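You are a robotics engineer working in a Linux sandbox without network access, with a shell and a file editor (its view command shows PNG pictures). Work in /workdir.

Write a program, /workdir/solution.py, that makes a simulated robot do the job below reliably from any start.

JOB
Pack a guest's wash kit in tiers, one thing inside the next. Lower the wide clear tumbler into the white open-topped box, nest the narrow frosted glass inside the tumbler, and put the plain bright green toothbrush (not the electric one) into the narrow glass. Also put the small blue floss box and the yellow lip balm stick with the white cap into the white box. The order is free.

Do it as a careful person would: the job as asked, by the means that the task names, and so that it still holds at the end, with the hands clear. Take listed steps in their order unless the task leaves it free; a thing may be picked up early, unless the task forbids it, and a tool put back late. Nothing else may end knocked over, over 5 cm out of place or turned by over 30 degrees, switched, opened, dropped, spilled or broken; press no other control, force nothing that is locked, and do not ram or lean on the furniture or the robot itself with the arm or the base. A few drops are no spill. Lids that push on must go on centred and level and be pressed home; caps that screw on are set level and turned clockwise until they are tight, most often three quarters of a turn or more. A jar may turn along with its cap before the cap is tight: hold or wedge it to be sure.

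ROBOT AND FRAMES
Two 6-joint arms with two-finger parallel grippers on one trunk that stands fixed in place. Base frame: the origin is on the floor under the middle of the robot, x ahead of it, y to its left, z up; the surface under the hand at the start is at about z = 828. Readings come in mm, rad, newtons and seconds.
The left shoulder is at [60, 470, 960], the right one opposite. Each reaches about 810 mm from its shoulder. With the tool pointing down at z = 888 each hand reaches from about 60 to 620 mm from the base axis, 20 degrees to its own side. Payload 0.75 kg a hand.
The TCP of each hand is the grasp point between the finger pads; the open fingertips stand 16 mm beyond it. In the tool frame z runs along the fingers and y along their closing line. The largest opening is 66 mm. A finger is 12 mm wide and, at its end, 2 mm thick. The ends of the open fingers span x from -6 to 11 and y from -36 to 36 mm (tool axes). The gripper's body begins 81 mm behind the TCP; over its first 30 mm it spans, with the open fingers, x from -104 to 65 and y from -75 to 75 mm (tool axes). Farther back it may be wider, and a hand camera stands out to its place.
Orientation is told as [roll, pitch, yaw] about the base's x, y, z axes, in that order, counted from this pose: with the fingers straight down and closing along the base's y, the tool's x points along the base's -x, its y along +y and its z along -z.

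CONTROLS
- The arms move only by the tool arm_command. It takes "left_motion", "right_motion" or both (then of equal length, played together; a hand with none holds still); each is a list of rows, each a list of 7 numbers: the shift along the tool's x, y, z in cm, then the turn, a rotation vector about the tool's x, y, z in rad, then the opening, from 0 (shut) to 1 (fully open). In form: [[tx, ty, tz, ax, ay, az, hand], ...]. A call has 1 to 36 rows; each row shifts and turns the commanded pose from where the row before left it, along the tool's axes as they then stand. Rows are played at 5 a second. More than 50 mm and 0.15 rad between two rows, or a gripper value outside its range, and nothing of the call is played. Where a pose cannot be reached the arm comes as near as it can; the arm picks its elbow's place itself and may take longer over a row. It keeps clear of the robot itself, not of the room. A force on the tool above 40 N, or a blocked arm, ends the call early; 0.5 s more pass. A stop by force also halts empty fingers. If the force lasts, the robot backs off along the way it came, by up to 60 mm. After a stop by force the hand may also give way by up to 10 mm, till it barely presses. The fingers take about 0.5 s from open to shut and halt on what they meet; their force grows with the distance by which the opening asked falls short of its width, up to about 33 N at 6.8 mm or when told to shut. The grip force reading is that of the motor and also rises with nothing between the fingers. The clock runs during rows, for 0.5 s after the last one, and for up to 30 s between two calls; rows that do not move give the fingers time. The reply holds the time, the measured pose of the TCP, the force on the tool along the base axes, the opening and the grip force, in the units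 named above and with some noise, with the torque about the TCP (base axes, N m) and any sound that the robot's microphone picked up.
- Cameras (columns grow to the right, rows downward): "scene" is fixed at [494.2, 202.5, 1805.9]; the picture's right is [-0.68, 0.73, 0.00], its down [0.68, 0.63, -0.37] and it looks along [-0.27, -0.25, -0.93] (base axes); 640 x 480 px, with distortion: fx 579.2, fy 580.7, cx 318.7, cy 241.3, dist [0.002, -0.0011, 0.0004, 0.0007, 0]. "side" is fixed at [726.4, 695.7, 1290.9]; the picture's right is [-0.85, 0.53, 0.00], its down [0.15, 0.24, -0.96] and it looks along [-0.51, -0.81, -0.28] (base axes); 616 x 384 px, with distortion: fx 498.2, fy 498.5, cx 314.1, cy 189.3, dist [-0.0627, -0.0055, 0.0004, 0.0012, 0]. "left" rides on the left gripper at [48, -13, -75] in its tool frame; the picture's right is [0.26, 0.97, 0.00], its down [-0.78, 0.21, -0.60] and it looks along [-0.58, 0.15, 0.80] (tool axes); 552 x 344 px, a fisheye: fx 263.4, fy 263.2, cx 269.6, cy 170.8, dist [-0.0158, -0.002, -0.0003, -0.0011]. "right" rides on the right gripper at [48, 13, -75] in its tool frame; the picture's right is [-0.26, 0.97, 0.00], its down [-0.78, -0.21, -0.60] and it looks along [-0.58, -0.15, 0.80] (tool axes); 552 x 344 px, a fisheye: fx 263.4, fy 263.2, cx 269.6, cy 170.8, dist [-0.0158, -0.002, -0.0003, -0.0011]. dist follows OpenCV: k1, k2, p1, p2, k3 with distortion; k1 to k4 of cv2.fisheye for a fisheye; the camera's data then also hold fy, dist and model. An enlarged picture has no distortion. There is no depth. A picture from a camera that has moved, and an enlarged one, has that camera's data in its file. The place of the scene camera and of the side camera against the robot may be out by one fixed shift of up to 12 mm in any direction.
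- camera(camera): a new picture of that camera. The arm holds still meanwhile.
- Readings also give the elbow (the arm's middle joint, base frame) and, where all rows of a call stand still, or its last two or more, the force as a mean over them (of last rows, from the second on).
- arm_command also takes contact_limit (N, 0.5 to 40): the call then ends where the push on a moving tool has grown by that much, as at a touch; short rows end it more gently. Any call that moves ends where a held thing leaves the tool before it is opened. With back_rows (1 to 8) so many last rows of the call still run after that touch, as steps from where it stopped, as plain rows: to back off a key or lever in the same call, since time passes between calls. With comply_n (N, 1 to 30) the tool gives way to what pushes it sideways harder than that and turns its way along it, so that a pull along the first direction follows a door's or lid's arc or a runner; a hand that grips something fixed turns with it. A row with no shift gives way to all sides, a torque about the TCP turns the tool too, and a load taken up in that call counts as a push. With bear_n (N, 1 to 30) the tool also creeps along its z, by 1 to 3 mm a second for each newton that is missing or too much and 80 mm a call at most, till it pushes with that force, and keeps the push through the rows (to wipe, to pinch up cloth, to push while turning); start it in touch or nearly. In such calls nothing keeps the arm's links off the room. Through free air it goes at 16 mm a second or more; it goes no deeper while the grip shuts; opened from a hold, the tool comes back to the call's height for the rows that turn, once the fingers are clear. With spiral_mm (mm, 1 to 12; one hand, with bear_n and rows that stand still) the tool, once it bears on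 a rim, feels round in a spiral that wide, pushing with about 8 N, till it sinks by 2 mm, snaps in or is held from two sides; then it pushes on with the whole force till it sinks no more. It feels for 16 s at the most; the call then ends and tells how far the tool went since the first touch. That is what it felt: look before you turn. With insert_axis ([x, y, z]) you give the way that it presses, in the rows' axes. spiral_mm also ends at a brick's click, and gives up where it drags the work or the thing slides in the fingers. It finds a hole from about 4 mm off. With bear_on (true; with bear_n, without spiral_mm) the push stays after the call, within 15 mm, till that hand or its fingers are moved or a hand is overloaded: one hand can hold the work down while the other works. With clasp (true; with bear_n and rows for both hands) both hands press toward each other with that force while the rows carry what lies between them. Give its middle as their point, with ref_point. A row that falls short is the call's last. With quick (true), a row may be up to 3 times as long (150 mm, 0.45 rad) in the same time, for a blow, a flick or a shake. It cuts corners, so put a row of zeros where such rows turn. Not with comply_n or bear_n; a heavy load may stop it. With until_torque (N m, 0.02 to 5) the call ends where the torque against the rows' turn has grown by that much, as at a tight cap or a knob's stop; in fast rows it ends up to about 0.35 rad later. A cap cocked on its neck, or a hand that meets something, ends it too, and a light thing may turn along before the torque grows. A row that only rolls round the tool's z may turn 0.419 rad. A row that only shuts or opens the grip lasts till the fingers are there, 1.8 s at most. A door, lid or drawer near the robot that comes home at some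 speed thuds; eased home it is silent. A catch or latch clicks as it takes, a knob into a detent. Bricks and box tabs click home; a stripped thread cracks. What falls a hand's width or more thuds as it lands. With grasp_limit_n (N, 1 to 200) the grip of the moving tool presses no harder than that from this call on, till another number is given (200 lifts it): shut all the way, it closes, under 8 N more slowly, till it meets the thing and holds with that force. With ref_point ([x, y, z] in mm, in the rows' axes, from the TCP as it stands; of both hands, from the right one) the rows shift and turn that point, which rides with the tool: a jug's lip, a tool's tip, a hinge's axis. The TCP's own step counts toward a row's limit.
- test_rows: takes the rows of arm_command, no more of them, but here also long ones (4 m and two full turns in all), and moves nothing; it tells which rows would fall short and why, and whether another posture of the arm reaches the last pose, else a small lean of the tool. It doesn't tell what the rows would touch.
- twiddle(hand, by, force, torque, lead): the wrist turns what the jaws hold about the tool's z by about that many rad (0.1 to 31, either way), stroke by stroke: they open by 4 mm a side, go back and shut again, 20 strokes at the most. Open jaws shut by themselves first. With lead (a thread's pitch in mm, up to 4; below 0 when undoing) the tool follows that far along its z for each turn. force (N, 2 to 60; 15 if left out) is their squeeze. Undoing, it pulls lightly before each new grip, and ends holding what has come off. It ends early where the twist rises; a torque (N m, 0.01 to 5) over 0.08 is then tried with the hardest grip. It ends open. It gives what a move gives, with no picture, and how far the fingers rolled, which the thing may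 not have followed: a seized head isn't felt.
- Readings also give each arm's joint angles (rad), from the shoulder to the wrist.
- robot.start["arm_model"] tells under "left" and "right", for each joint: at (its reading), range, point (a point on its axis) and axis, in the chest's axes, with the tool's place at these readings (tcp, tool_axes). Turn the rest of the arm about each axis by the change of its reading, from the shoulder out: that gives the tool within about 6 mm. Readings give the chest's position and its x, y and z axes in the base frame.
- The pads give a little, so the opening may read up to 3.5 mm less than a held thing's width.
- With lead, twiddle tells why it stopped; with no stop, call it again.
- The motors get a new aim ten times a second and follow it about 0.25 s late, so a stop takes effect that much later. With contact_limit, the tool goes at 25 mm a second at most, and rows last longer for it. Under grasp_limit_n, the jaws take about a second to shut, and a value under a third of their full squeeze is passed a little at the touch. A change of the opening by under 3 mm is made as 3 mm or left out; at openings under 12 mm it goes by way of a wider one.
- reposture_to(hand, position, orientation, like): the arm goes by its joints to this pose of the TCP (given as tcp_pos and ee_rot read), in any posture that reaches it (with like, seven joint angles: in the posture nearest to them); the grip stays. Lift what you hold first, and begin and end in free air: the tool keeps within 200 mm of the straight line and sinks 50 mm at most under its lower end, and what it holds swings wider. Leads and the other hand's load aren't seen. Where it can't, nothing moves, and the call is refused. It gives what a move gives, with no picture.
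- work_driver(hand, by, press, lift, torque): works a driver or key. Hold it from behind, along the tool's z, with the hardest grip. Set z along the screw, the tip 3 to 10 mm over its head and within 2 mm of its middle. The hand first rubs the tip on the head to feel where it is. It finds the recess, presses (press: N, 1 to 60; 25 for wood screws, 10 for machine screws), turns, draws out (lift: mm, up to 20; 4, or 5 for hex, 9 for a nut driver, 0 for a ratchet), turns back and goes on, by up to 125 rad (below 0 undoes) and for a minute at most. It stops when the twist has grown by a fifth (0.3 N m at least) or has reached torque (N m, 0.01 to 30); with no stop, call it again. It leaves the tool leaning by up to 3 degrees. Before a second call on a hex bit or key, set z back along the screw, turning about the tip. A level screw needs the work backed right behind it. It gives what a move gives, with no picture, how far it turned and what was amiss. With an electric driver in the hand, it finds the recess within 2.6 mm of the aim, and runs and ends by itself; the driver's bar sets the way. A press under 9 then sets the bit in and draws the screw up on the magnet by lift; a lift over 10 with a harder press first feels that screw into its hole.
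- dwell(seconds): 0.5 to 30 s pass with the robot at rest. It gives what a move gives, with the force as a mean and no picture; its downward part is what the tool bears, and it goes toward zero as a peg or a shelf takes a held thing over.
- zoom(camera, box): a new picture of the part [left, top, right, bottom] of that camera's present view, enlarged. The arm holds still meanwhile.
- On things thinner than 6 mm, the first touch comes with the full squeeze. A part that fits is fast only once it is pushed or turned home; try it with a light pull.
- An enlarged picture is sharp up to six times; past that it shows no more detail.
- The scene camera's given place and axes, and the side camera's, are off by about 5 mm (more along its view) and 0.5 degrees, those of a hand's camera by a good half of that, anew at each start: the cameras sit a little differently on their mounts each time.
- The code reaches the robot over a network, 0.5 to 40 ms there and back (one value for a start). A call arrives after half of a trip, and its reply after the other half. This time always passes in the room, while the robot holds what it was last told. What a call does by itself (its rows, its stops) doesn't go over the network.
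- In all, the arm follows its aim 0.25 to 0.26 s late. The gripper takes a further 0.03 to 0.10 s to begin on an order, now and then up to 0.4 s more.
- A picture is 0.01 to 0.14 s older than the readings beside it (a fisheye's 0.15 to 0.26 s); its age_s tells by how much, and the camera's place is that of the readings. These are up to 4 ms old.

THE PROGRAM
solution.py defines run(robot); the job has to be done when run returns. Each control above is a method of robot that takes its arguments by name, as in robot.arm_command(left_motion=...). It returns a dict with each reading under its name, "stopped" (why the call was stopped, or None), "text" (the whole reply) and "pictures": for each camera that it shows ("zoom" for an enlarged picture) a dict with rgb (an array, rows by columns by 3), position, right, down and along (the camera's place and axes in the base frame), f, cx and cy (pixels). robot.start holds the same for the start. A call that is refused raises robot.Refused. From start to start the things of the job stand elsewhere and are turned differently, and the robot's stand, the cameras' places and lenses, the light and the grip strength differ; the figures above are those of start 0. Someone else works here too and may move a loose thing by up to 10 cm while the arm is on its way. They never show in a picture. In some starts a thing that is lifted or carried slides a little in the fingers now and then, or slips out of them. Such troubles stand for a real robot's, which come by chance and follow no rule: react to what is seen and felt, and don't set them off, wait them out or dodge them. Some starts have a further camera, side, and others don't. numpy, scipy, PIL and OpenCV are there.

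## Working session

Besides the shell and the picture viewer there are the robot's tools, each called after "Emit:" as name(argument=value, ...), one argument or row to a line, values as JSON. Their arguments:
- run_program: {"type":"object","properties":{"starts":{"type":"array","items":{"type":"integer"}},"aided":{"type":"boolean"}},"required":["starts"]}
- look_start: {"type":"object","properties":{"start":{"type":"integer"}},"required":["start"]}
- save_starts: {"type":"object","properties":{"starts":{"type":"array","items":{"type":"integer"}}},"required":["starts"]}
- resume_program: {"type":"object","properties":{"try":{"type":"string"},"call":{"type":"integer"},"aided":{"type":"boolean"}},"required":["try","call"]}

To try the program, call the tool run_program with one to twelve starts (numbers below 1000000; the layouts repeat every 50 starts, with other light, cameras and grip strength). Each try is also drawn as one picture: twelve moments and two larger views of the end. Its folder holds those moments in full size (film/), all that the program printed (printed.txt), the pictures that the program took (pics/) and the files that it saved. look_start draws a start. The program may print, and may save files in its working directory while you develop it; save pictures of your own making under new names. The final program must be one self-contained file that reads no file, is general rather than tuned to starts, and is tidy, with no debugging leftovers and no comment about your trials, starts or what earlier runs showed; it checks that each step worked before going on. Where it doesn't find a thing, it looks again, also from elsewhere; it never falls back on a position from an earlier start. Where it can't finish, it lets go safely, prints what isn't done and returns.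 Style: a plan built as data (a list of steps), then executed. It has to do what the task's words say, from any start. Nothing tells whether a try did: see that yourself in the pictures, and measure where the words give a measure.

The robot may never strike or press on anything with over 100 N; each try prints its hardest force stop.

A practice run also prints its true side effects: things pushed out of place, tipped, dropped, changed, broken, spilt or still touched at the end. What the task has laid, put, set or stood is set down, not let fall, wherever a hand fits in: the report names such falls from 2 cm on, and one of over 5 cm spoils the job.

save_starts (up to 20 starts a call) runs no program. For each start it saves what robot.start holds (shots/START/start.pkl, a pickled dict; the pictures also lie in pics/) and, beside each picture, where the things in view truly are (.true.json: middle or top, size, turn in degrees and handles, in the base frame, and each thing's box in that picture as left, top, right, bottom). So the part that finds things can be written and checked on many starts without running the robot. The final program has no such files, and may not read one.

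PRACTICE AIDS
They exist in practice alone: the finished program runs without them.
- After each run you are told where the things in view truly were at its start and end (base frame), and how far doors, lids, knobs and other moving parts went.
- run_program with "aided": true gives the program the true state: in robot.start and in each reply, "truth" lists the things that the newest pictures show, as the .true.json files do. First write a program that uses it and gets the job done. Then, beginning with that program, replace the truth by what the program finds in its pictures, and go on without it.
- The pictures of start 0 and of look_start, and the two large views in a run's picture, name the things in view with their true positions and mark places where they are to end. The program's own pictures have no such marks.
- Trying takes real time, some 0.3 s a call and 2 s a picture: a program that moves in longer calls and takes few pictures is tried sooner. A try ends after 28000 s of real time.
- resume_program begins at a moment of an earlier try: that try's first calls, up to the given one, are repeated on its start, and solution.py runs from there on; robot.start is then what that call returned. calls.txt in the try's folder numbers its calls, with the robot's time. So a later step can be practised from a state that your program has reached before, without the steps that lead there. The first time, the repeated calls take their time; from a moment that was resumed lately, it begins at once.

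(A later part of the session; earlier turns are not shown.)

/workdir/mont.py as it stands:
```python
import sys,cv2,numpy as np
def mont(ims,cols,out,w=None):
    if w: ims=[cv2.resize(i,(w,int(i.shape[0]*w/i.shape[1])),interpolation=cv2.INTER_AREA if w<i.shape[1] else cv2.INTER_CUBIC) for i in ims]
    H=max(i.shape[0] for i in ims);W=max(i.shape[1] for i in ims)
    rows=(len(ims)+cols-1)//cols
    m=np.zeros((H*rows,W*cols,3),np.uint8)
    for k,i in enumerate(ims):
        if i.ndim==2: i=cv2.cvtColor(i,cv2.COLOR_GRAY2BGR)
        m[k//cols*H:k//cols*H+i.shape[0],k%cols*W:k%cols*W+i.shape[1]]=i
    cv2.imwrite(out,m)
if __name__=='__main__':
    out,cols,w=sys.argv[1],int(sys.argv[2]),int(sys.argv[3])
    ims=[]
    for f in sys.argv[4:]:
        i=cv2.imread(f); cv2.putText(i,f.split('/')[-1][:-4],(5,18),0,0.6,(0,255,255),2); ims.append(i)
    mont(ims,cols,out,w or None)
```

```bash
cd /workdir; ls -la; ls runs; cat src/p1_geometry.py
```

```text
total 92
drwxr-xr-x  8 agent agent 4096 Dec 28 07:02 .
drwxr-xr-x 22 root  root  4096 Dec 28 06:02 ..
-rw-r--r--  1 agent agent  440 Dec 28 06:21 common.py
-rw-r--r--  1 agent agent 1122 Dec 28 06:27 e1.py
-rw-r--r--  1 agent agent 1632 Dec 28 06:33 e2.py
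-rw-r--r--  1 agent agent 1442 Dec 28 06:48 e3.py
-rw-r--r--  1 agent agent  933 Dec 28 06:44 fit2.py
-rw-r--r--  1 agent agent 2599 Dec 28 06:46 fit3.py
-rw-r--r--  1 agent agent  789 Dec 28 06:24 mont.py
drwxr-xr-x  2 agent agent 4096 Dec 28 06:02 pics
-rw-r--r--  1 agent agent 2211 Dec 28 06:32 pnp.py
drwxr-xr-x  7 agent agent 4096 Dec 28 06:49 runs
drwxr-xr-x 42 agent agent 4096 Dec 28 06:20 shots
-rw-r--r--  1 agent agent 4256 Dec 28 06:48 solution.py
drwxr-xr-x  2 agent agent 4096 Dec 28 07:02 src
drwxr-xr-x  3 agent agent 4096 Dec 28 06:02 start0
-rw-r--r--  1 agent agent  838 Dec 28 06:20 tab.py
-rw-r--r--  1 agent agent 3692 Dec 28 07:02 tipfit.py
drwxr-xr-x  2 agent agent 4096 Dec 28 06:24 v
-rw-r--r--  1 agent agent 2814 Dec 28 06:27 xlib.py
-rw-r--r--  1 agent agent 6862 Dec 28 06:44 xv.py
003_start0
004_start6
005_start3
005_start9
006_start0
"""Pack a wash kit: floss, lip balm and tumbler into the box, glass into the tumbler, brush into the glass.

Things are found by fitting their outlines to the pictures. The same fits calibrate the scene camera and
both arms. Grips and paths are chosen against a model of the hand. Lengths are in mm, angles in rad.
"""
import itertools
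from dataclasses import dataclass, field

import cv2
import numpy as np
from scipy.spatial.transform import Rotation

X, Y, Z = range(3)
DEG = np.pi / 180
COUNTER = 828.0
HANDS = ("left", "right")


class Trouble(Exception):
    """A step did not work as planned."""


# ---------------------------------------------------------------- poses (4 x 4, may be stacked)

def shift(x=0.0, y=0.0, z=0.0):
    x, y, z = np.broadcast_arrays(x, y, z)
    T = np.zeros(x.shape + (4, 4)) + np.eye(4)
    T[..., 0, 3], T[..., 1, 3], T[..., 2, 3] = x, y, z
    return T


def spin(axis, angle):
    angle = np.asarray(angle, float)
    T = np.zeros(angle.shape + (4, 4)) + np.eye(4)
    i, j = (axis + 1) % 3, (axis + 2) % 3
    T[..., i, i] = T[..., j, j] = np.cos(angle)
    T[..., j, i], T[..., i, j] = np.sin(angle), -np.sin(angle)
    return T


def nudge(step):
    """The pose for a shift and a rotation vector."""
    step = np.asarray(step, float)
    T = shift(step[..., 0], step[..., 1], step[..., 2])
    T[..., :3, :3] = Rotation.from_rotvec(step[..., 3:].reshape(-1, 3)).as_matrix().reshape(T.shape[:-2] + (3, 3))
    return T


def step_of(T):
    """The shift and the rotation vector of a pose."""
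    turn = Rotation.from_matrix(T[..., :3, :3].reshape(-1, 3, 3)).as_rotvec().reshape(T.shape[:-2] + (3,))
    return np.concatenate([T[..., :3, 3], turn], -1)


def invert(T):
    out = np.zeros_like(T)
    out[..., :3, :3] = np.swapaxes(T[..., :3, :3], -1, -2)
    out[..., :3, 3] = -np.einsum("...ij,...j->...i", out[..., :3, :3], T[..., :3, 3])
    out[..., 3, 3] = 1
    return out


def apply(T, points):
    return points @ np.swapaxes(T[..., :3, :3], -1, -2) + T[..., None, :3, 3]


def flat(place):
    """The pose for (x, y, yaw)."""
    place = np.asarray(place, float)
    return shift(place[..., 0], place[..., 1]) @ spin(Z, place[..., 2])


def place_of(T):
    return np.stack([T[..., 0, 3], T[..., 1, 3], np.arctan2(T[..., 1, 0], T[..., 0, 0])], -1)


def blend(A, B, share):
    """Poses on the straight way from A to B."""
    return A @ nudge(np.multiply.outer(share, step_of(invert(A) @ B)))


def pointing(yaw, lean=0.0):
    """The tool pointing down, turned by yaw, with its fingers leant toward where the hand camera looks."""
    return spin(Z, yaw) @ spin(Y, np.pi - np.asarray(lean, float))


def unit(v):
    return v / (np.linalg.norm(v, axis=-1, keepdims=True) + 1e-12)


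def wrap(angle):
    return (angle + np.pi) % (2 * np.pi) - np.pi


def combos(*axes):
    """All combinations of the values, as one array for each axis."""
    return [a.ravel() for a in np.meshgrid(*[np.asarray(a, float) for a in axes], indexing="ij")]


class Kinematics:
    """Joints: azimuth, upper arm from the vertical, elbow bend, forearm roll, wrist pitch, wrist roll."""

    LOW = np.array([-2.0, -0.9, 0.42, -1.7, 0.3, -2.85])
    HIGH = np.array([2.0, 1.33, 2.4, 1.7, 2.08, 2.85])

    def __init__(self, model, chest):
        points = np.array(model["point"])
        self.shoulder = points[1] + chest
        self.upper = np.linalg.norm(points[3] - points[1])
        self.fore = np.linalg.norm(points[5] - points[3])
        self.hand = np.linalg.norm(model["tcp"] - points[5])

    def forward(self, q):
        az, up, bend, twist, pitch, roll = np.moveaxis(q, -1, 0)
        return (shift(*self.shoulder) @ spin(Z, az) @ spin(Y, up) @ shift(z=self.upper) @ spin(Y, bend)
                @ shift(z=self.fore) @ spin(Z, twist) @ spin(Y, pitch) @ spin(Z, roll) @ shift(z=self.hand))

    def inverse(self, T):
        d = T[..., :3, 3] - self.hand * T[..., :3, 2] - self.shoulder
        az = np.arctan2(d[..., 1], d[..., 0])
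        cosine = ((d ** 2).sum(-1) - self.upper ** 2 - self.fore ** 2) / (2 * self.upper * self.fore)
        bend = np.arccos(np.clip(cosine, -1, 1))
        up = (np.arctan2(np.hypot(d[..., 0], d[..., 1]), d[..., 2])
              - np.arctan2(self.fore * np.sin(bend), self.upper + self.fore * np.cos(bend)))
        M = spin(Y, -up - bend) @ spin(Z, -az) @ T
        return np.stack([az, up, bend, np.arctan2(M[..., 1, 2], M[..., 0, 2]), np.arccos(np.clip(M[..., 2, 2], -1, 1)),
                         np.arctan2(M[..., 2, 1], -M[..., 2, 0])], -1)

    def slack(self, q):
        """How far the joints are from their working limits; below 0 the pose is out of reach."""
        return np.minimum(q - self.LOW, self.HIGH - q).min(-1)

    def lever(self, q):
        """How far the wrist stands out from the shoulder and from the elbow, in metres."""
        fore = self.fore * np.sin(q[..., 1] + q[..., 2])
        return (self.upper * np.sin(q[..., 1]) + fore) / 1000, fore / 1000
```

```bash
cd /workdir; cat xlib.py; cat xv.py; cat common.py
```

```text
import numpy as np, pickle, cv2
from scipy.spatial.transform import Rotation as Rot
R0=np.diag([-1.,1,-1])
SH={'left':np.array([60,470,960.]),'right':np.array([60,-470,960.])}
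def pose(r,h): return np.array(r[h+'_tcp_pos']), Rot.from_euler('xyz',r[h+'_ee_rot']).as_matrix()@R0
def ori(yaw,tilt=0,roll=0):
    return Rot.from_euler('ZYX',[yaw,-tilt,roll],degrees=True).as_matrix()@R0
def rows(p,R,p1,R1,g,step=30,ang=0.12):
    rv=Rot.from_matrix(R.T@R1).as_rotvec()
    n=int(max(1,np.ceil(np.linalg.norm(p1-p)/step),np.ceil(np.linalg.norm(rv)/ang)))
    out=[];Rc=R.copy()
    for i in range(n):
        out.append([*(Rc.T@(p1-p)/n/10),*(rv/n),g]); Rc=Rc@Rot.from_rotvec(rv/n).as_matrix()
    return [[float(x) for x in r] for r in out]
class X:
    def __init__(s,robot):
        s.robot=robot; s.r=robot.start; s.log=[('start',robot.start)]
        s.cmd={h:pose(s.r,h) for h in SH}; s.g={h:s.r[h+'_gripper_width']/66 for h in SH}
        s.T={t['name']:t for t in s.r.get('truth',[])}
    def note(s,tag,r):
        s.r=r if 'left_tcp_pos' in r else s.r; s.log.append((tag,r))
        for t in r.get('truth',[]): s.T[t['name']]=t
    def go(s,h,p1=None,R1=None,g=None,step=30,still=0,quiet=False,**kw):
        p,R=s.cmd[h]
        p1=p if p1 is None else np.array(p1,float); R1=R if R1 is None else R1
        if g is not None: s.g[h]=g
        rr=rows(p,R,p1,R1,min(1,s.g[h]),step)+[[0,0,0,0,0,0,min(1,s.g[h])]]*still
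        for k in range(0,len(rr),36):
            r=s.robot.arm_command(**{h+'_motion':rr[k:k+36]},**kw); s.note('go',r)
            if r['stopped']: break
        s.cmd[h]=pose(r,h) if r['stopped'] else (p1,R1)
        if not quiet:
            pm,Rm=pose(r,h)
            print(len(s.log)-1,h,'cmd',p1.round(0),'err',(pm-p1).round(1),np.degrees(Rot.from_matrix(Rm@R1.T).as_rotvec()).round(1),'w',r[h+'_gripper_width'],r[h+'_finger_force'],'F',r[h+'_contact_force'],'t',r['clock'],r['stopped'],'reach',round(np.linalg.norm(p1-200*R1[:,2]-SH[h])))
        return r
    def cam(s,c):
        r=s.robot.camera(camera=c); s.note('cam',r); return r
    def zoom(s,c,P,half):
        cam=s.robot.start['pictures'][c] if c in s.robot.start['pictures'] else s.cam(c)['pictures'][c]
        q=np.array(P,float)-cam['position']
        z=q@cam['along'];u=cam['cx']+cam['f']*(q@cam['right'])/z;v=cam['cy']+cam['f']*(q@cam['down'])/z
        w=cam['f']*half/z
        H,W=cam['rgb'].shape[:2]
        b=[int(max(0,u-w)),int(max(0,v-w*.75)),int(min(W,u+w)),int(min(H,v+w*.75))]
        if b[2]-b[0]<10 or b[3]-b[1]<10: return None
        r=s.robot.zoom(camera=c,box=b); s.note('zoom',r); return r
    def show(s,*names):
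        for n in names:
            t=s.T[n]; print('     ',n,t['centre'],'yaw',t['yaw'],'tilt',t['tilt'],t['foot_top_z'])
    def save(s): pickle.dump(s.log,open('log.pkl','wb'))
import numpy as np, cv2, itertools
from scipy.spatial.transform import Rotation as Rot
def rv(v): return Rot.from_rotvec(v).as_matrix()
class View:
    def __init__(s,pic):
        s.pic=pic; s.rgb=cv2.GaussianBlur(pic['rgb'].astype(np.float32),(0,0),0.7)
        s.R=np.array([pic['right'],pic['down'],pic['along']],float); u,_,v=np.linalg.svd(s.R); s.R=u@v
        s.c=np.array(pic['position'],float); s.H,s.W=s.rgb.shape[:2]
        r,g,b=[s.rgb[...,i] for i in range(3)]; mx=s.rgb.max(2)
        sat=(r-b)/(r+b+12)
        lit=np.clip((mx-25)/25,0,1)
        s.maps={'white':np.clip((0.27-np.abs(sat))/0.15,0,1)*np.clip((mx-70)/40,0,1),
          'blue':np.clip((b-r)/(r+b+12)/0.35,0,1),
          'green':np.clip((g-np.maximum(r,b))/(g+15)/0.25,0,1),
          'lum':np.log(mx+15)}
        s.dark=cv2.dilate((mx<38).astype(np.uint8),np.ones((3,3)))
    def pixel(s,q):
        cam=s.pic; k=cam.get('dist'); fy=cam.get('fy',cam['f'])
        X,Y,Z=q[...,0],q[...,1],q[...,2]
        if cam.get('model')=='fisheye':
            r=np.hypot(X,Y)+1e-9; th=np.arctan2(r,Z); t2=th*th; td=th*(1+t2*(k[0]+t2*(k[1]+t2*(k[2]+t2*k[3]))))
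            x,y=X/r*td,Y/r*td
        else:
            x,y=X/Z,Y/Z
            if k is not None:
                r2=x*x+y*y; f=1+k[0]*r2+k[1]*r2**2+k[4]*r2**3
                x,y=x*f+2*k[2]*x*y+k[3]*(r2+2*x*x),y*f+k[2]*(r2+2*y*y)+2*k[3]*x*y
        return np.stack([cam['cx']+cam['f']*x,cam['cy']+fy*y],-1)
    def project(s,P,R=None,c=None):
        return s.pixel((P-(s.c if c is None else c))@(s.R if R is None else R).T)
def samp(m,uv):
    sh=uv.shape[:-1]; u=uv.reshape(-1,2).astype(np.float32); n=len(u); pad=(-n)%1000
    u=np.vstack([u,np.zeros((pad,2),np.float32)]).reshape(-1,1000,2)
    o=cv2.remap(m,u[...,0],u[...,1],cv2.INTER_LINEAR,borderMode=cv2.BORDER_REPLICATE)
    return o.reshape((-1,)+m.shape[2:])[:n].reshape(sh+m.shape[2:])
def circ(r,z,n=48):
    a=np.arange(n)*2*np.pi/n; return np.c_[r*np.cos(a),r*np.sin(a),np.full(n,z)]
def rbox(a,b,z0,z1,r):
    o=[]
    for sx,sy in itertools.product((-1,1),repeat=2):
        for z,rr in((z0,r*.5),(z0+r*.5,r),(z1-r*.5,r),(z1,r*.5)):
            o.append(circ(rr,z,12)+[sx*(a/2-r),sy*(b/2-r),0])
    return np.vstack(o)
def hull(V,c,step):
    d=V.mean(0)-c; d/=np.linalg.norm(d); e1=np.cross(d,[.3,.5,.1]); e1/=np.linalg.norm(e1); e2=np.cross(d,e1)
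    q=V-c; z=np.maximum(q@d,1e-3); uv=np.c_[q@e1/z,q@e2/z]
    idx=cv2.convexHull(uv.astype(np.float32),returnPoints=False)[:,0]
    return along(V[idx],step,V.mean(0),c)
def along(L,step,mid,c):
    L=np.vstack([L,L[:1]]); seg=np.diff(L,axis=0); ln=np.linalg.norm(seg,axis=1); cum=np.r_[0,np.cumsum(ln)]
    t=np.arange(step/2,cum[-1],step); i=np.searchsorted(cum,t)-1
    T=seg[i]/ln[i,None]; P=L[i]+T*(t-cum[i])[:,None]
    N=np.cross(T,P-c); N/=np.linalg.norm(N,axis=1)[:,None]; N*=np.sign(((P-mid)*N).sum(1))[:,None]
    return P,T,N
def model(T,c):
    out=[]
    def W(t,V): return V@Rot.from_euler('z',t['yaw'],degrees=True).as_matrix().T+[*t['centre'][:2],828]
    t=T['brush box']; out.append(('white',*hull(W(t,rbox(150,100,0,125,4)),c,6)))
    V=W(t,np.array([[-71,-46,125],[71,-46,125],[71,46,125],[-71,46,125.]])); out.append(('inner',*along(V,8,V.mean(0),c)))
    out.append(('blue',*hull(W(T['floss box'],rbox(45,18,0,50,1.5)),c,5)))
    out.append(('white',*hull(W(T['lip balm'],np.vstack([circ(9,40),circ(9,64),circ(7,66)])),c,4)))
    V=W(T['rinsing cup'],circ(38.5,91.5)); out.append(('ring',*along(V,5,V.mean(0),c)))
    b=T['toothbrush']['centre']; V=np.vstack([circ(5,-94,16),circ(5,94,16)])[:,[2,0,1]]+[b[0],b[1]+4.5,833]
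    P,TT,N=hull(V,c,6); k=P[:,0]>b[0]-60; out.append(('green',P[k],TT[k],N[k]))
    return out
def normals(v,P,T,N,R,c):
    uv=v.project(P,R,c); t=v.project(P+T*.3,R,c)-uv; n=np.c_[t[:,1],-t[:,0]]; n/=np.linalg.norm(n,axis=1)[:,None]+1e-9
    n*=np.sign(((v.project(P+N*.3,R,c)-uv)*n).sum(1))[:,None]; return uv,n
def score(v,M,R,c,w,Rs,cs):
    S=0
    for kind,P,T,N in M:
        if kind in('inner','ring'): continue
        uv,n=normals(v,P,T,N,R,c)
        U=v.pixel(np.einsum('kij,knj->kni',Rs,P[None]-cs[:,None]))
        m=v.soft[kind]
        ok=(U[...,0]>0)&(U[...,0]<v.W)&(U[...,1]>0)&(U[...,1]<v.H)
        ww=min(w,2.5) if kind=='green' else w
        S=S+((samp(m,U-n*ww)-samp(m,U+n*w))*ok).sum(1)
    return S
def edges(v,M,R,c,L):
    out=[]; s=np.arange(-L-3,L+3.01,.5)
    for kind,P,T,N in M:
        uv,n=normals(v,P,T,N,R,c); U=uv[:,None]+n[:,None]*s[None,:,None]
        ok=(U[...,0].min(1)>1)&(U[...,0].max(1)<v.W-2)&(U[...,1].min(1)>1)&(U[...,1].max(1)<v.H-2)&(((P-c)@R[2])>20)
        if kind!='blue': ok&=samp(v.dark,U[:,::2]).max(1)==0
        C=samp(v.rgb,U); g=np.linalg.norm(C[:,7:-5]-C[:,5:-7],axis=2)
        if kind=='ring':
            l=samp(v.maps['lum'],U); resp=np.minimum(l[:,:-12],l[:,12:])-l[:,6:-6]; thr=.12
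        elif kind=='inner':
            l=samp(v.maps['lum'],U); resp=l[:,7:-5]-l[:,5:-7]; thr=.03
        else:
            m=samp(v.maps[kind],U); resp=g*(m[:,2:-10]-m[:,10:-2]>.3); thr=8
        j=resp.argmax(1); i=np.arange(len(j)); ok&=(resp[i,j]>thr)&(j>0)&(j<resp.shape[1]-1)
        j=np.clip(j,1,resp.shape[1]-2); a,b,d=resp[i,j-1],resp[i,j],resp[i,j+1]
        off=s[6:-6][j]+.25*(a-d)/np.minimum(a-2*b+d,-1e-6)
        out.append((P[ok],(uv+n*off[:,None])[ok],n[ok],np.full(ok.sum(),.5 if kind=='inner' else 1.)))
    return [np.concatenate(x) for x in zip(*out)]
def fitcam(v,T,pivot,rng,d0=np.zeros(6),sig=np.r_[[7]*3,[.055]*3]):
    def cam(d):
        Q=rv(d[...,3:]); return v.R@np.swapaxes(Q,-1,-2),pivot+d[...,:3]+Q@(v.c-pivot)
    mu=d0.copy(); C=np.diag(sig**2)
    for w in(7,5,3,2):
        v.soft={k:cv2.GaussianBlur(v.maps[k],(0,0),w*.6)*(1 if k=='white' else 2) for k in('white','blue','green')}
        R,c=cam(mu); M=model(T,c); D=rng.multivariate_normal(mu,C,1500)
        S=score(v,M,R,c,w,*cam(D))-0.5*(((D-d0)/sig)**2).sum(1); E=D[np.argsort(-S)[:40]]
        mu=E[:10].mean(0); C=np.cov(E.T)*1.5
    d=mu
    for L in(6,4,3,2,2,2):
        R,c=cam(d); M=model(T,c); P,uv,n,w0=edges(v,M,R,c,L)
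        f=lambda d:((v.project(P,*cam(d))-uv)*n).sum(1)
        for it in range(3):
            r=f(d); h=sig*.01; J=np.stack([(f(d+np.eye(6)[i]*h[i])-r)/h[i] for i in range(6)],1)
            w=w0/(1+(r/(L*.25))**2)/.6**2; Hm=J.T@(J*w[:,None]); A=Hm+np.diag(1/(3*sig)**2)
            d=d-np.linalg.solve(A,J.T@(w*r)+(d-d0)/(3*sig)**2)
    return d,np.linalg.inv(A),np.median(np.abs(r)) if len(r) else 9,int((np.abs(r)<1).sum()),cam(d),M,uv
def draw(v,M,R,c,uv,k=2):
    im=cv2.resize(v.pic['rgb'][...,::-1],None,fx=k,fy=k,interpolation=cv2.INTER_CUBIC)
    for kind,P,T,N in M:
        for u in v.project(P,R,c): cv2.circle(im,tuple(np.round((u+.5)*k-.5).astype(int)),1,(255,0,255),-1)
    for u in uv: cv2.circle(im,tuple(np.round((u+.5)*k-.5).astype(int)),1,(0,255,255),-1)
    return im
import json,glob,pickle,sys,os
import numpy as np
NAMES=['rinsing cup','brush box','toothbrush glass','toothbrush','floss box','lip balm','lip balm cap']
def truth(s):
    T={}
    for f in glob.glob(f'shots/{s}/pics/*.true.json'):
        for t in json.load(open(f))['things']: T[t['name']]=t
    return T
def start(s): return pickle.load(open(f'shots/{s}/start.pkl','rb'))
def starts(): return sorted(int(x) for x in os.listdir('shots'))
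```

```bash
cd /workdir; cat fit2.py; cat tipfit.py; cat fit3.py
```

```text
from common import *
from xv import *
from xlib import pose
from mont import mont
run=sys.argv[1]
L=pickle.load(open(run+'/log.pkl','rb')); T={t['name']:t for t in L[0][1]['truth']}
rng=np.random.default_rng(0); out=[]; ims=[]; last={}
for k,(tag,r) in enumerate(L):
    if tag=='go': last=r
    if tag!='cam': continue
    h=list(r['pictures'])[0]
    if h=='scene': continue
    v=View(r['pictures'][h]); rr=r if h+'_tcp_pos' in r else last; p,R=pose(rr,h)
    d,C,e,n,(Rc,c),M,uv=fitcam(v,T,p,rng)
    out.append(dict(h=h,q=np.array(rr[h+'_joint angles']),p=p,R=R,d=d,C=C,e=e,n=n,F=rr[h+'_contact_force'],k=k,Rc0=v.R,c0=v.c))
    print(k,h[0],d[:3].round(1),np.degrees(d[3:]).round(1),'tool',np.degrees(R.T@d[3:]).round(1),'sd',np.sqrt(np.diag(C)[:3]).max().round(1),round(e,2),n)
    ims.append(draw(v,M,Rc,c,uv))
pickle.dump((out,L[0][1]['arm_model']),open(run+'/fit.pkl','wb'))
mont(ims[3::24],2,'v/a.png',900)
print(r.keys())
from common import *
from xv import *
from xlib import pose
from mont import mont
from scipy.optimize import least_squares
np.set_printoptions(linewidth=200,suppress=True)
def wedge(a,g,side):
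    x0,x1,sx0,sx1,yi,th,si,so,z=a; V=[]
    for s in(0,40):
        for x in(x0-sx0*s,x1+sx1*s):
            for y in(yi+si*s,yi+th+so*s): V.append([x,side*(g/2+y),z-s])
    return np.array(V)
def cont(a,g,c):
    o=[]
    for side in(-1,1):
        P,T,N=hull(wedge(a,g,side),c,1.); k=P[:,2]>a[8]-30; o.append((P[k],T[k],N[k]))
    return [np.concatenate(x) for x in zip(*o)]
data=[]
def add(pic,r,h,key):
    v=View(pic); p,R=pose(r,h); v.c=R.T@(v.c-p); v.R=v.R@R; v.l=v.rgb.max(2); data.append((v,r[h+'_gripper_width'],key))
for s in starts():
    d=start(s)
    for h in('left','right'): add(d['pictures'][h],d,h,(s,h))
for run,s in(('003_start0',0),('006_start0',0)):
    for e in pickle.load(open(f'runs/{run}/log.pkl','rb')):
        r=e[1] if isinstance(e,tuple) else e
        if 'left_gripper_width' in r: last=r
        if 'left' in r.get('pictures',{}) and len(r['pictures'])==1 and last['left_gripper_width']>5: add(r['pictures']['left'],last,'left',(s,'left'))
print(data[0][0].c,data[1][0].c,data[5][0].c)
keys=sorted({d[2] for d in data}); D={k:np.zeros(6) for k in keys}
a=np.array([-3.5,7.5,.3,.28,0,1.5,.08,.42,16.])
def cam(v,d): return v.R@rv(d[3:]).T,v.c+d[:3]
def find(v,g,d,L):
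    R,c=cam(v,d); P,T,N=cont(a,g,c); uv,n=normals(v,P,T,N,R,c); s=np.arange(-L-3,L+3.01,.5)
    l=samp(v.l,uv[:,None]+n[:,None]*s[None,:,None]); resp=(l[:,7:-5]-l[:,5:-7])*(l[:,:-12]<50)
    j=np.clip(resp.argmax(1),1,resp.shape[1]-2); i=np.arange(len(j)); A,B,C=resp[i,j-1],resp[i,j],resp[i,j+1]
    off=s[6:-6][j]+np.clip(.25*(A-C)/np.minimum(A-2*B+C,-1e-6),-.5,.5); ok=B>10
    return P[ok],(uv+n*off[:,None])[ok],n[ok]
def dist(v,g,d,a,uv):
    R,c=cam(v,d); out=[]
    for side in(-1,1):
        V=wedge(a,g,side); q=(V-c)@R.T; idx=cv2.convexHull((q[:,:2]/q[:,2:]).astype(np.float32),returnPoints=False)[:,0]
        A=q[idx]; Nn=np.cross(A,np.roll(A,-1,0)); Nn/=np.linalg.norm(Nn,axis=1)[:,None]; Nn*=-np.sign(Nn@q.mean(0))[:,None]
        out.append((uv@Nn.T).max(1)*263)
    return np.minimum(*out)
def rays(v,uv):
    p=v.pic; x=(uv-[p['cx'],p['cy']])/[p['f'],p['fy']]; td=np.linalg.norm(x,axis=1); th=td.copy(); k=p['dist']
    for i in range(5): t2=th*th; th=td/(1+t2*(k[0]+t2*(k[1]+t2*(k[2]+t2*k[3]))))
    return np.c_[x/td[:,None]*np.sin(th)[:,None],np.cos(th)]
sig=np.r_[[2.]*3,[.004]*3]
for L in(16,10,6,3,2,2):
    E=[rays(v,find(v,g,D[k],L)[1]) for v,g,k in data]
    for it in range(3):
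        n=9+6*len(keys); H=np.zeros((n,n)); b=np.zeros(n); rs=[]
        for (v,g,k),uv in zip(data,E):
            x=np.r_[a,D[k]]; f=lambda x:dist(v,g,x[9:],x[:9],uv); r=f(x); J=np.stack([(f(x+np.eye(15)[i]*1e-5)-r)/1e-5 for i in range(15)],1)
            w=1/(1+(r/(L*.25))**2); ix=np.r_[0:9,9+6*keys.index(k)+np.arange(6)]
            H[np.ix_(ix,ix)]+=J.T@(J*w[:,None]); b[ix]+=J.T@(w*r); rs.append(np.median(abs(r)))
        pr=np.r_[np.array([1,1,100,100,1,1,100,100,1])*(1e4 if L>10 else 1),np.tile(1/sig**2,len(keys))]; x=np.r_[np.zeros(9),np.concatenate([D[k] for k in keys])]
        dx=-np.linalg.solve(H+np.diag(pr),b+pr*x); a=a+dx[:9]
        for i,k in enumerate(keys): D[k]=D[k]+dx[9+6*i:15+6*i]
    A=np.array(list(D.values()))
    print(L,a.round(3),np.median(rs).round(2),np.max(rs).round(2),A.mean(0).round(3),A.std(0).round(4))
print(D[(9,'left')],D[(9,'right')],D[(3,'left')],D[(3,'right')], np.abs(A).max(0))
ims=[]
for v,g,k in data[:3]+[data[81]]:
    R,c=cam(v,D[k]); ims.append(draw(v,[('x',*cont(a,g,c))],R,c,[],3)[200:650,400:1300].copy())
mont(ims,2,'v/a.png')
from common import *
from xv import rv,Rot
np.set_printoptions(linewidth=200,suppress=True)
def fk(m,q):
    R=np.eye(3); t=np.zeros(3); ax=[];pt=[]
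    for i in range(7):
        a=np.array(m['axis'][i]); p=np.array(m['point'][i])
        if i==2: continue
        a=a/np.linalg.norm(a); ax.append(R@a); pt.append(R@p+t)
        Q=rv(a*(q[i]-m['at'][i])); t=R@(p-Q@p)+t; R=R@Q
    return R@m['tcp']+t+[0,0,960],R@np.array(m['tool_axes']).T,np.array(ax),np.array(pt)+[0,0,960]
def gtorque(ax,pt,p,R):
    coms=[(1,(pt[1]*.3+pt[2]*.7),.8),(2,pt[2]*.6+pt[4]*.4,.35),(3,pt[2]*.2+pt[4]*.8,.4),(4,pt[4]+R[:,2]*50,.12),(5,p-R[:,2]*115-R[:,0]*10,.45)]
    return np.array([sum(np.cross(c-pt[j],[0,0,-9.81e-3*m])@ax[j] for k,c,m in coms if k>=j) for j in range(6)])
def design(o,M,terms):
    p,R,ax,pt=fk(M[o['h']],o['q']); J=np.vstack([np.cross(ax,o['p']-pt).T,ax.T]); tq=gtorque(ax,pt,p,R); B=[];S=[]
    if 'off' in terms: B.append(J); S+=[.05]*6
    if 'mount' in terms: B.append(np.block([[R,np.zeros((3,3))],[np.zeros((3,3)),R]])); S+=[3]*3+[.02]*3
    if 'flex' in terms: B.append((J*tq)[:,1:]); S+=[.01,.02,.05,.05,.1]
    if 'base' in terms: B.append(np.eye(6)); S+=[5]*3+[.02]*3
    if 'sign' in terms: B.append((J*np.tanh(tq/.03))[:,3:]); S+=[.01]*3
    if 'gain' in terms: B.append(J*np.delete(o['q'],2)); S+=[.02]*6
    if 'sin' in terms: q=np.delete(o['q'],2); B+=[J*np.sin(q),J*np.cos(q)]; S+=[.02]*12
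    return np.hstack(B),np.array(S),np.linalg.norm(p-o['p'])
if __name__=='__main__':
  for run in sys.argv[1:]:
    O,M=pickle.load(open(run+'/fit.pkl','rb'))
    for h in('left','right'):
        oo=[o for o in O if o['h']==h and o['n']>90 and o['e']<.45]
        for terms in (['off','mount'],['off','mount','base'],['off','mount','flex'],['off','mount','flex','base'],['off','mount','flex','sign'],['off','mount','flex','gain']):
            A=[design(o,M,terms) for o in oo]; S=A[0][1]; w=np.ones(len(oo))
            W=[np.linalg.inv(o['C']*4+np.diag([.5]*3+[.002]*3)**2) for o in oo]
            for it in range(5):
                H=np.diag(1/S**2)+sum(k*a[0].T@Wi@a[0] for k,a,Wi in zip(w,A,W)); x=np.linalg.solve(H,sum(k*a[0].T@Wi@o['d'] for k,a,Wi,o in zip(w,A,W,oo)))
                r=np.array([o['d']-a[0]@x for a,o in zip(A,oo)]); w=1/(1+np.array([ri@Wi@ri for ri,Wi in zip(r,W)])/20)
            print(run[-6:],h,len(oo),'+'.join(terms),'res',(1.48*np.median(np.abs(r),0)*[1,1,1,57,57,57]).round(2),'off',np.degrees(x[:6]).round(1),'mnt',x[6:9].round(1),np.degrees(x[9:12]).round(1),(x[12:]*np.where(S[12:]>1,1,57.3)).round(1))
        print('fk err',max(a[2] for a in A))
```

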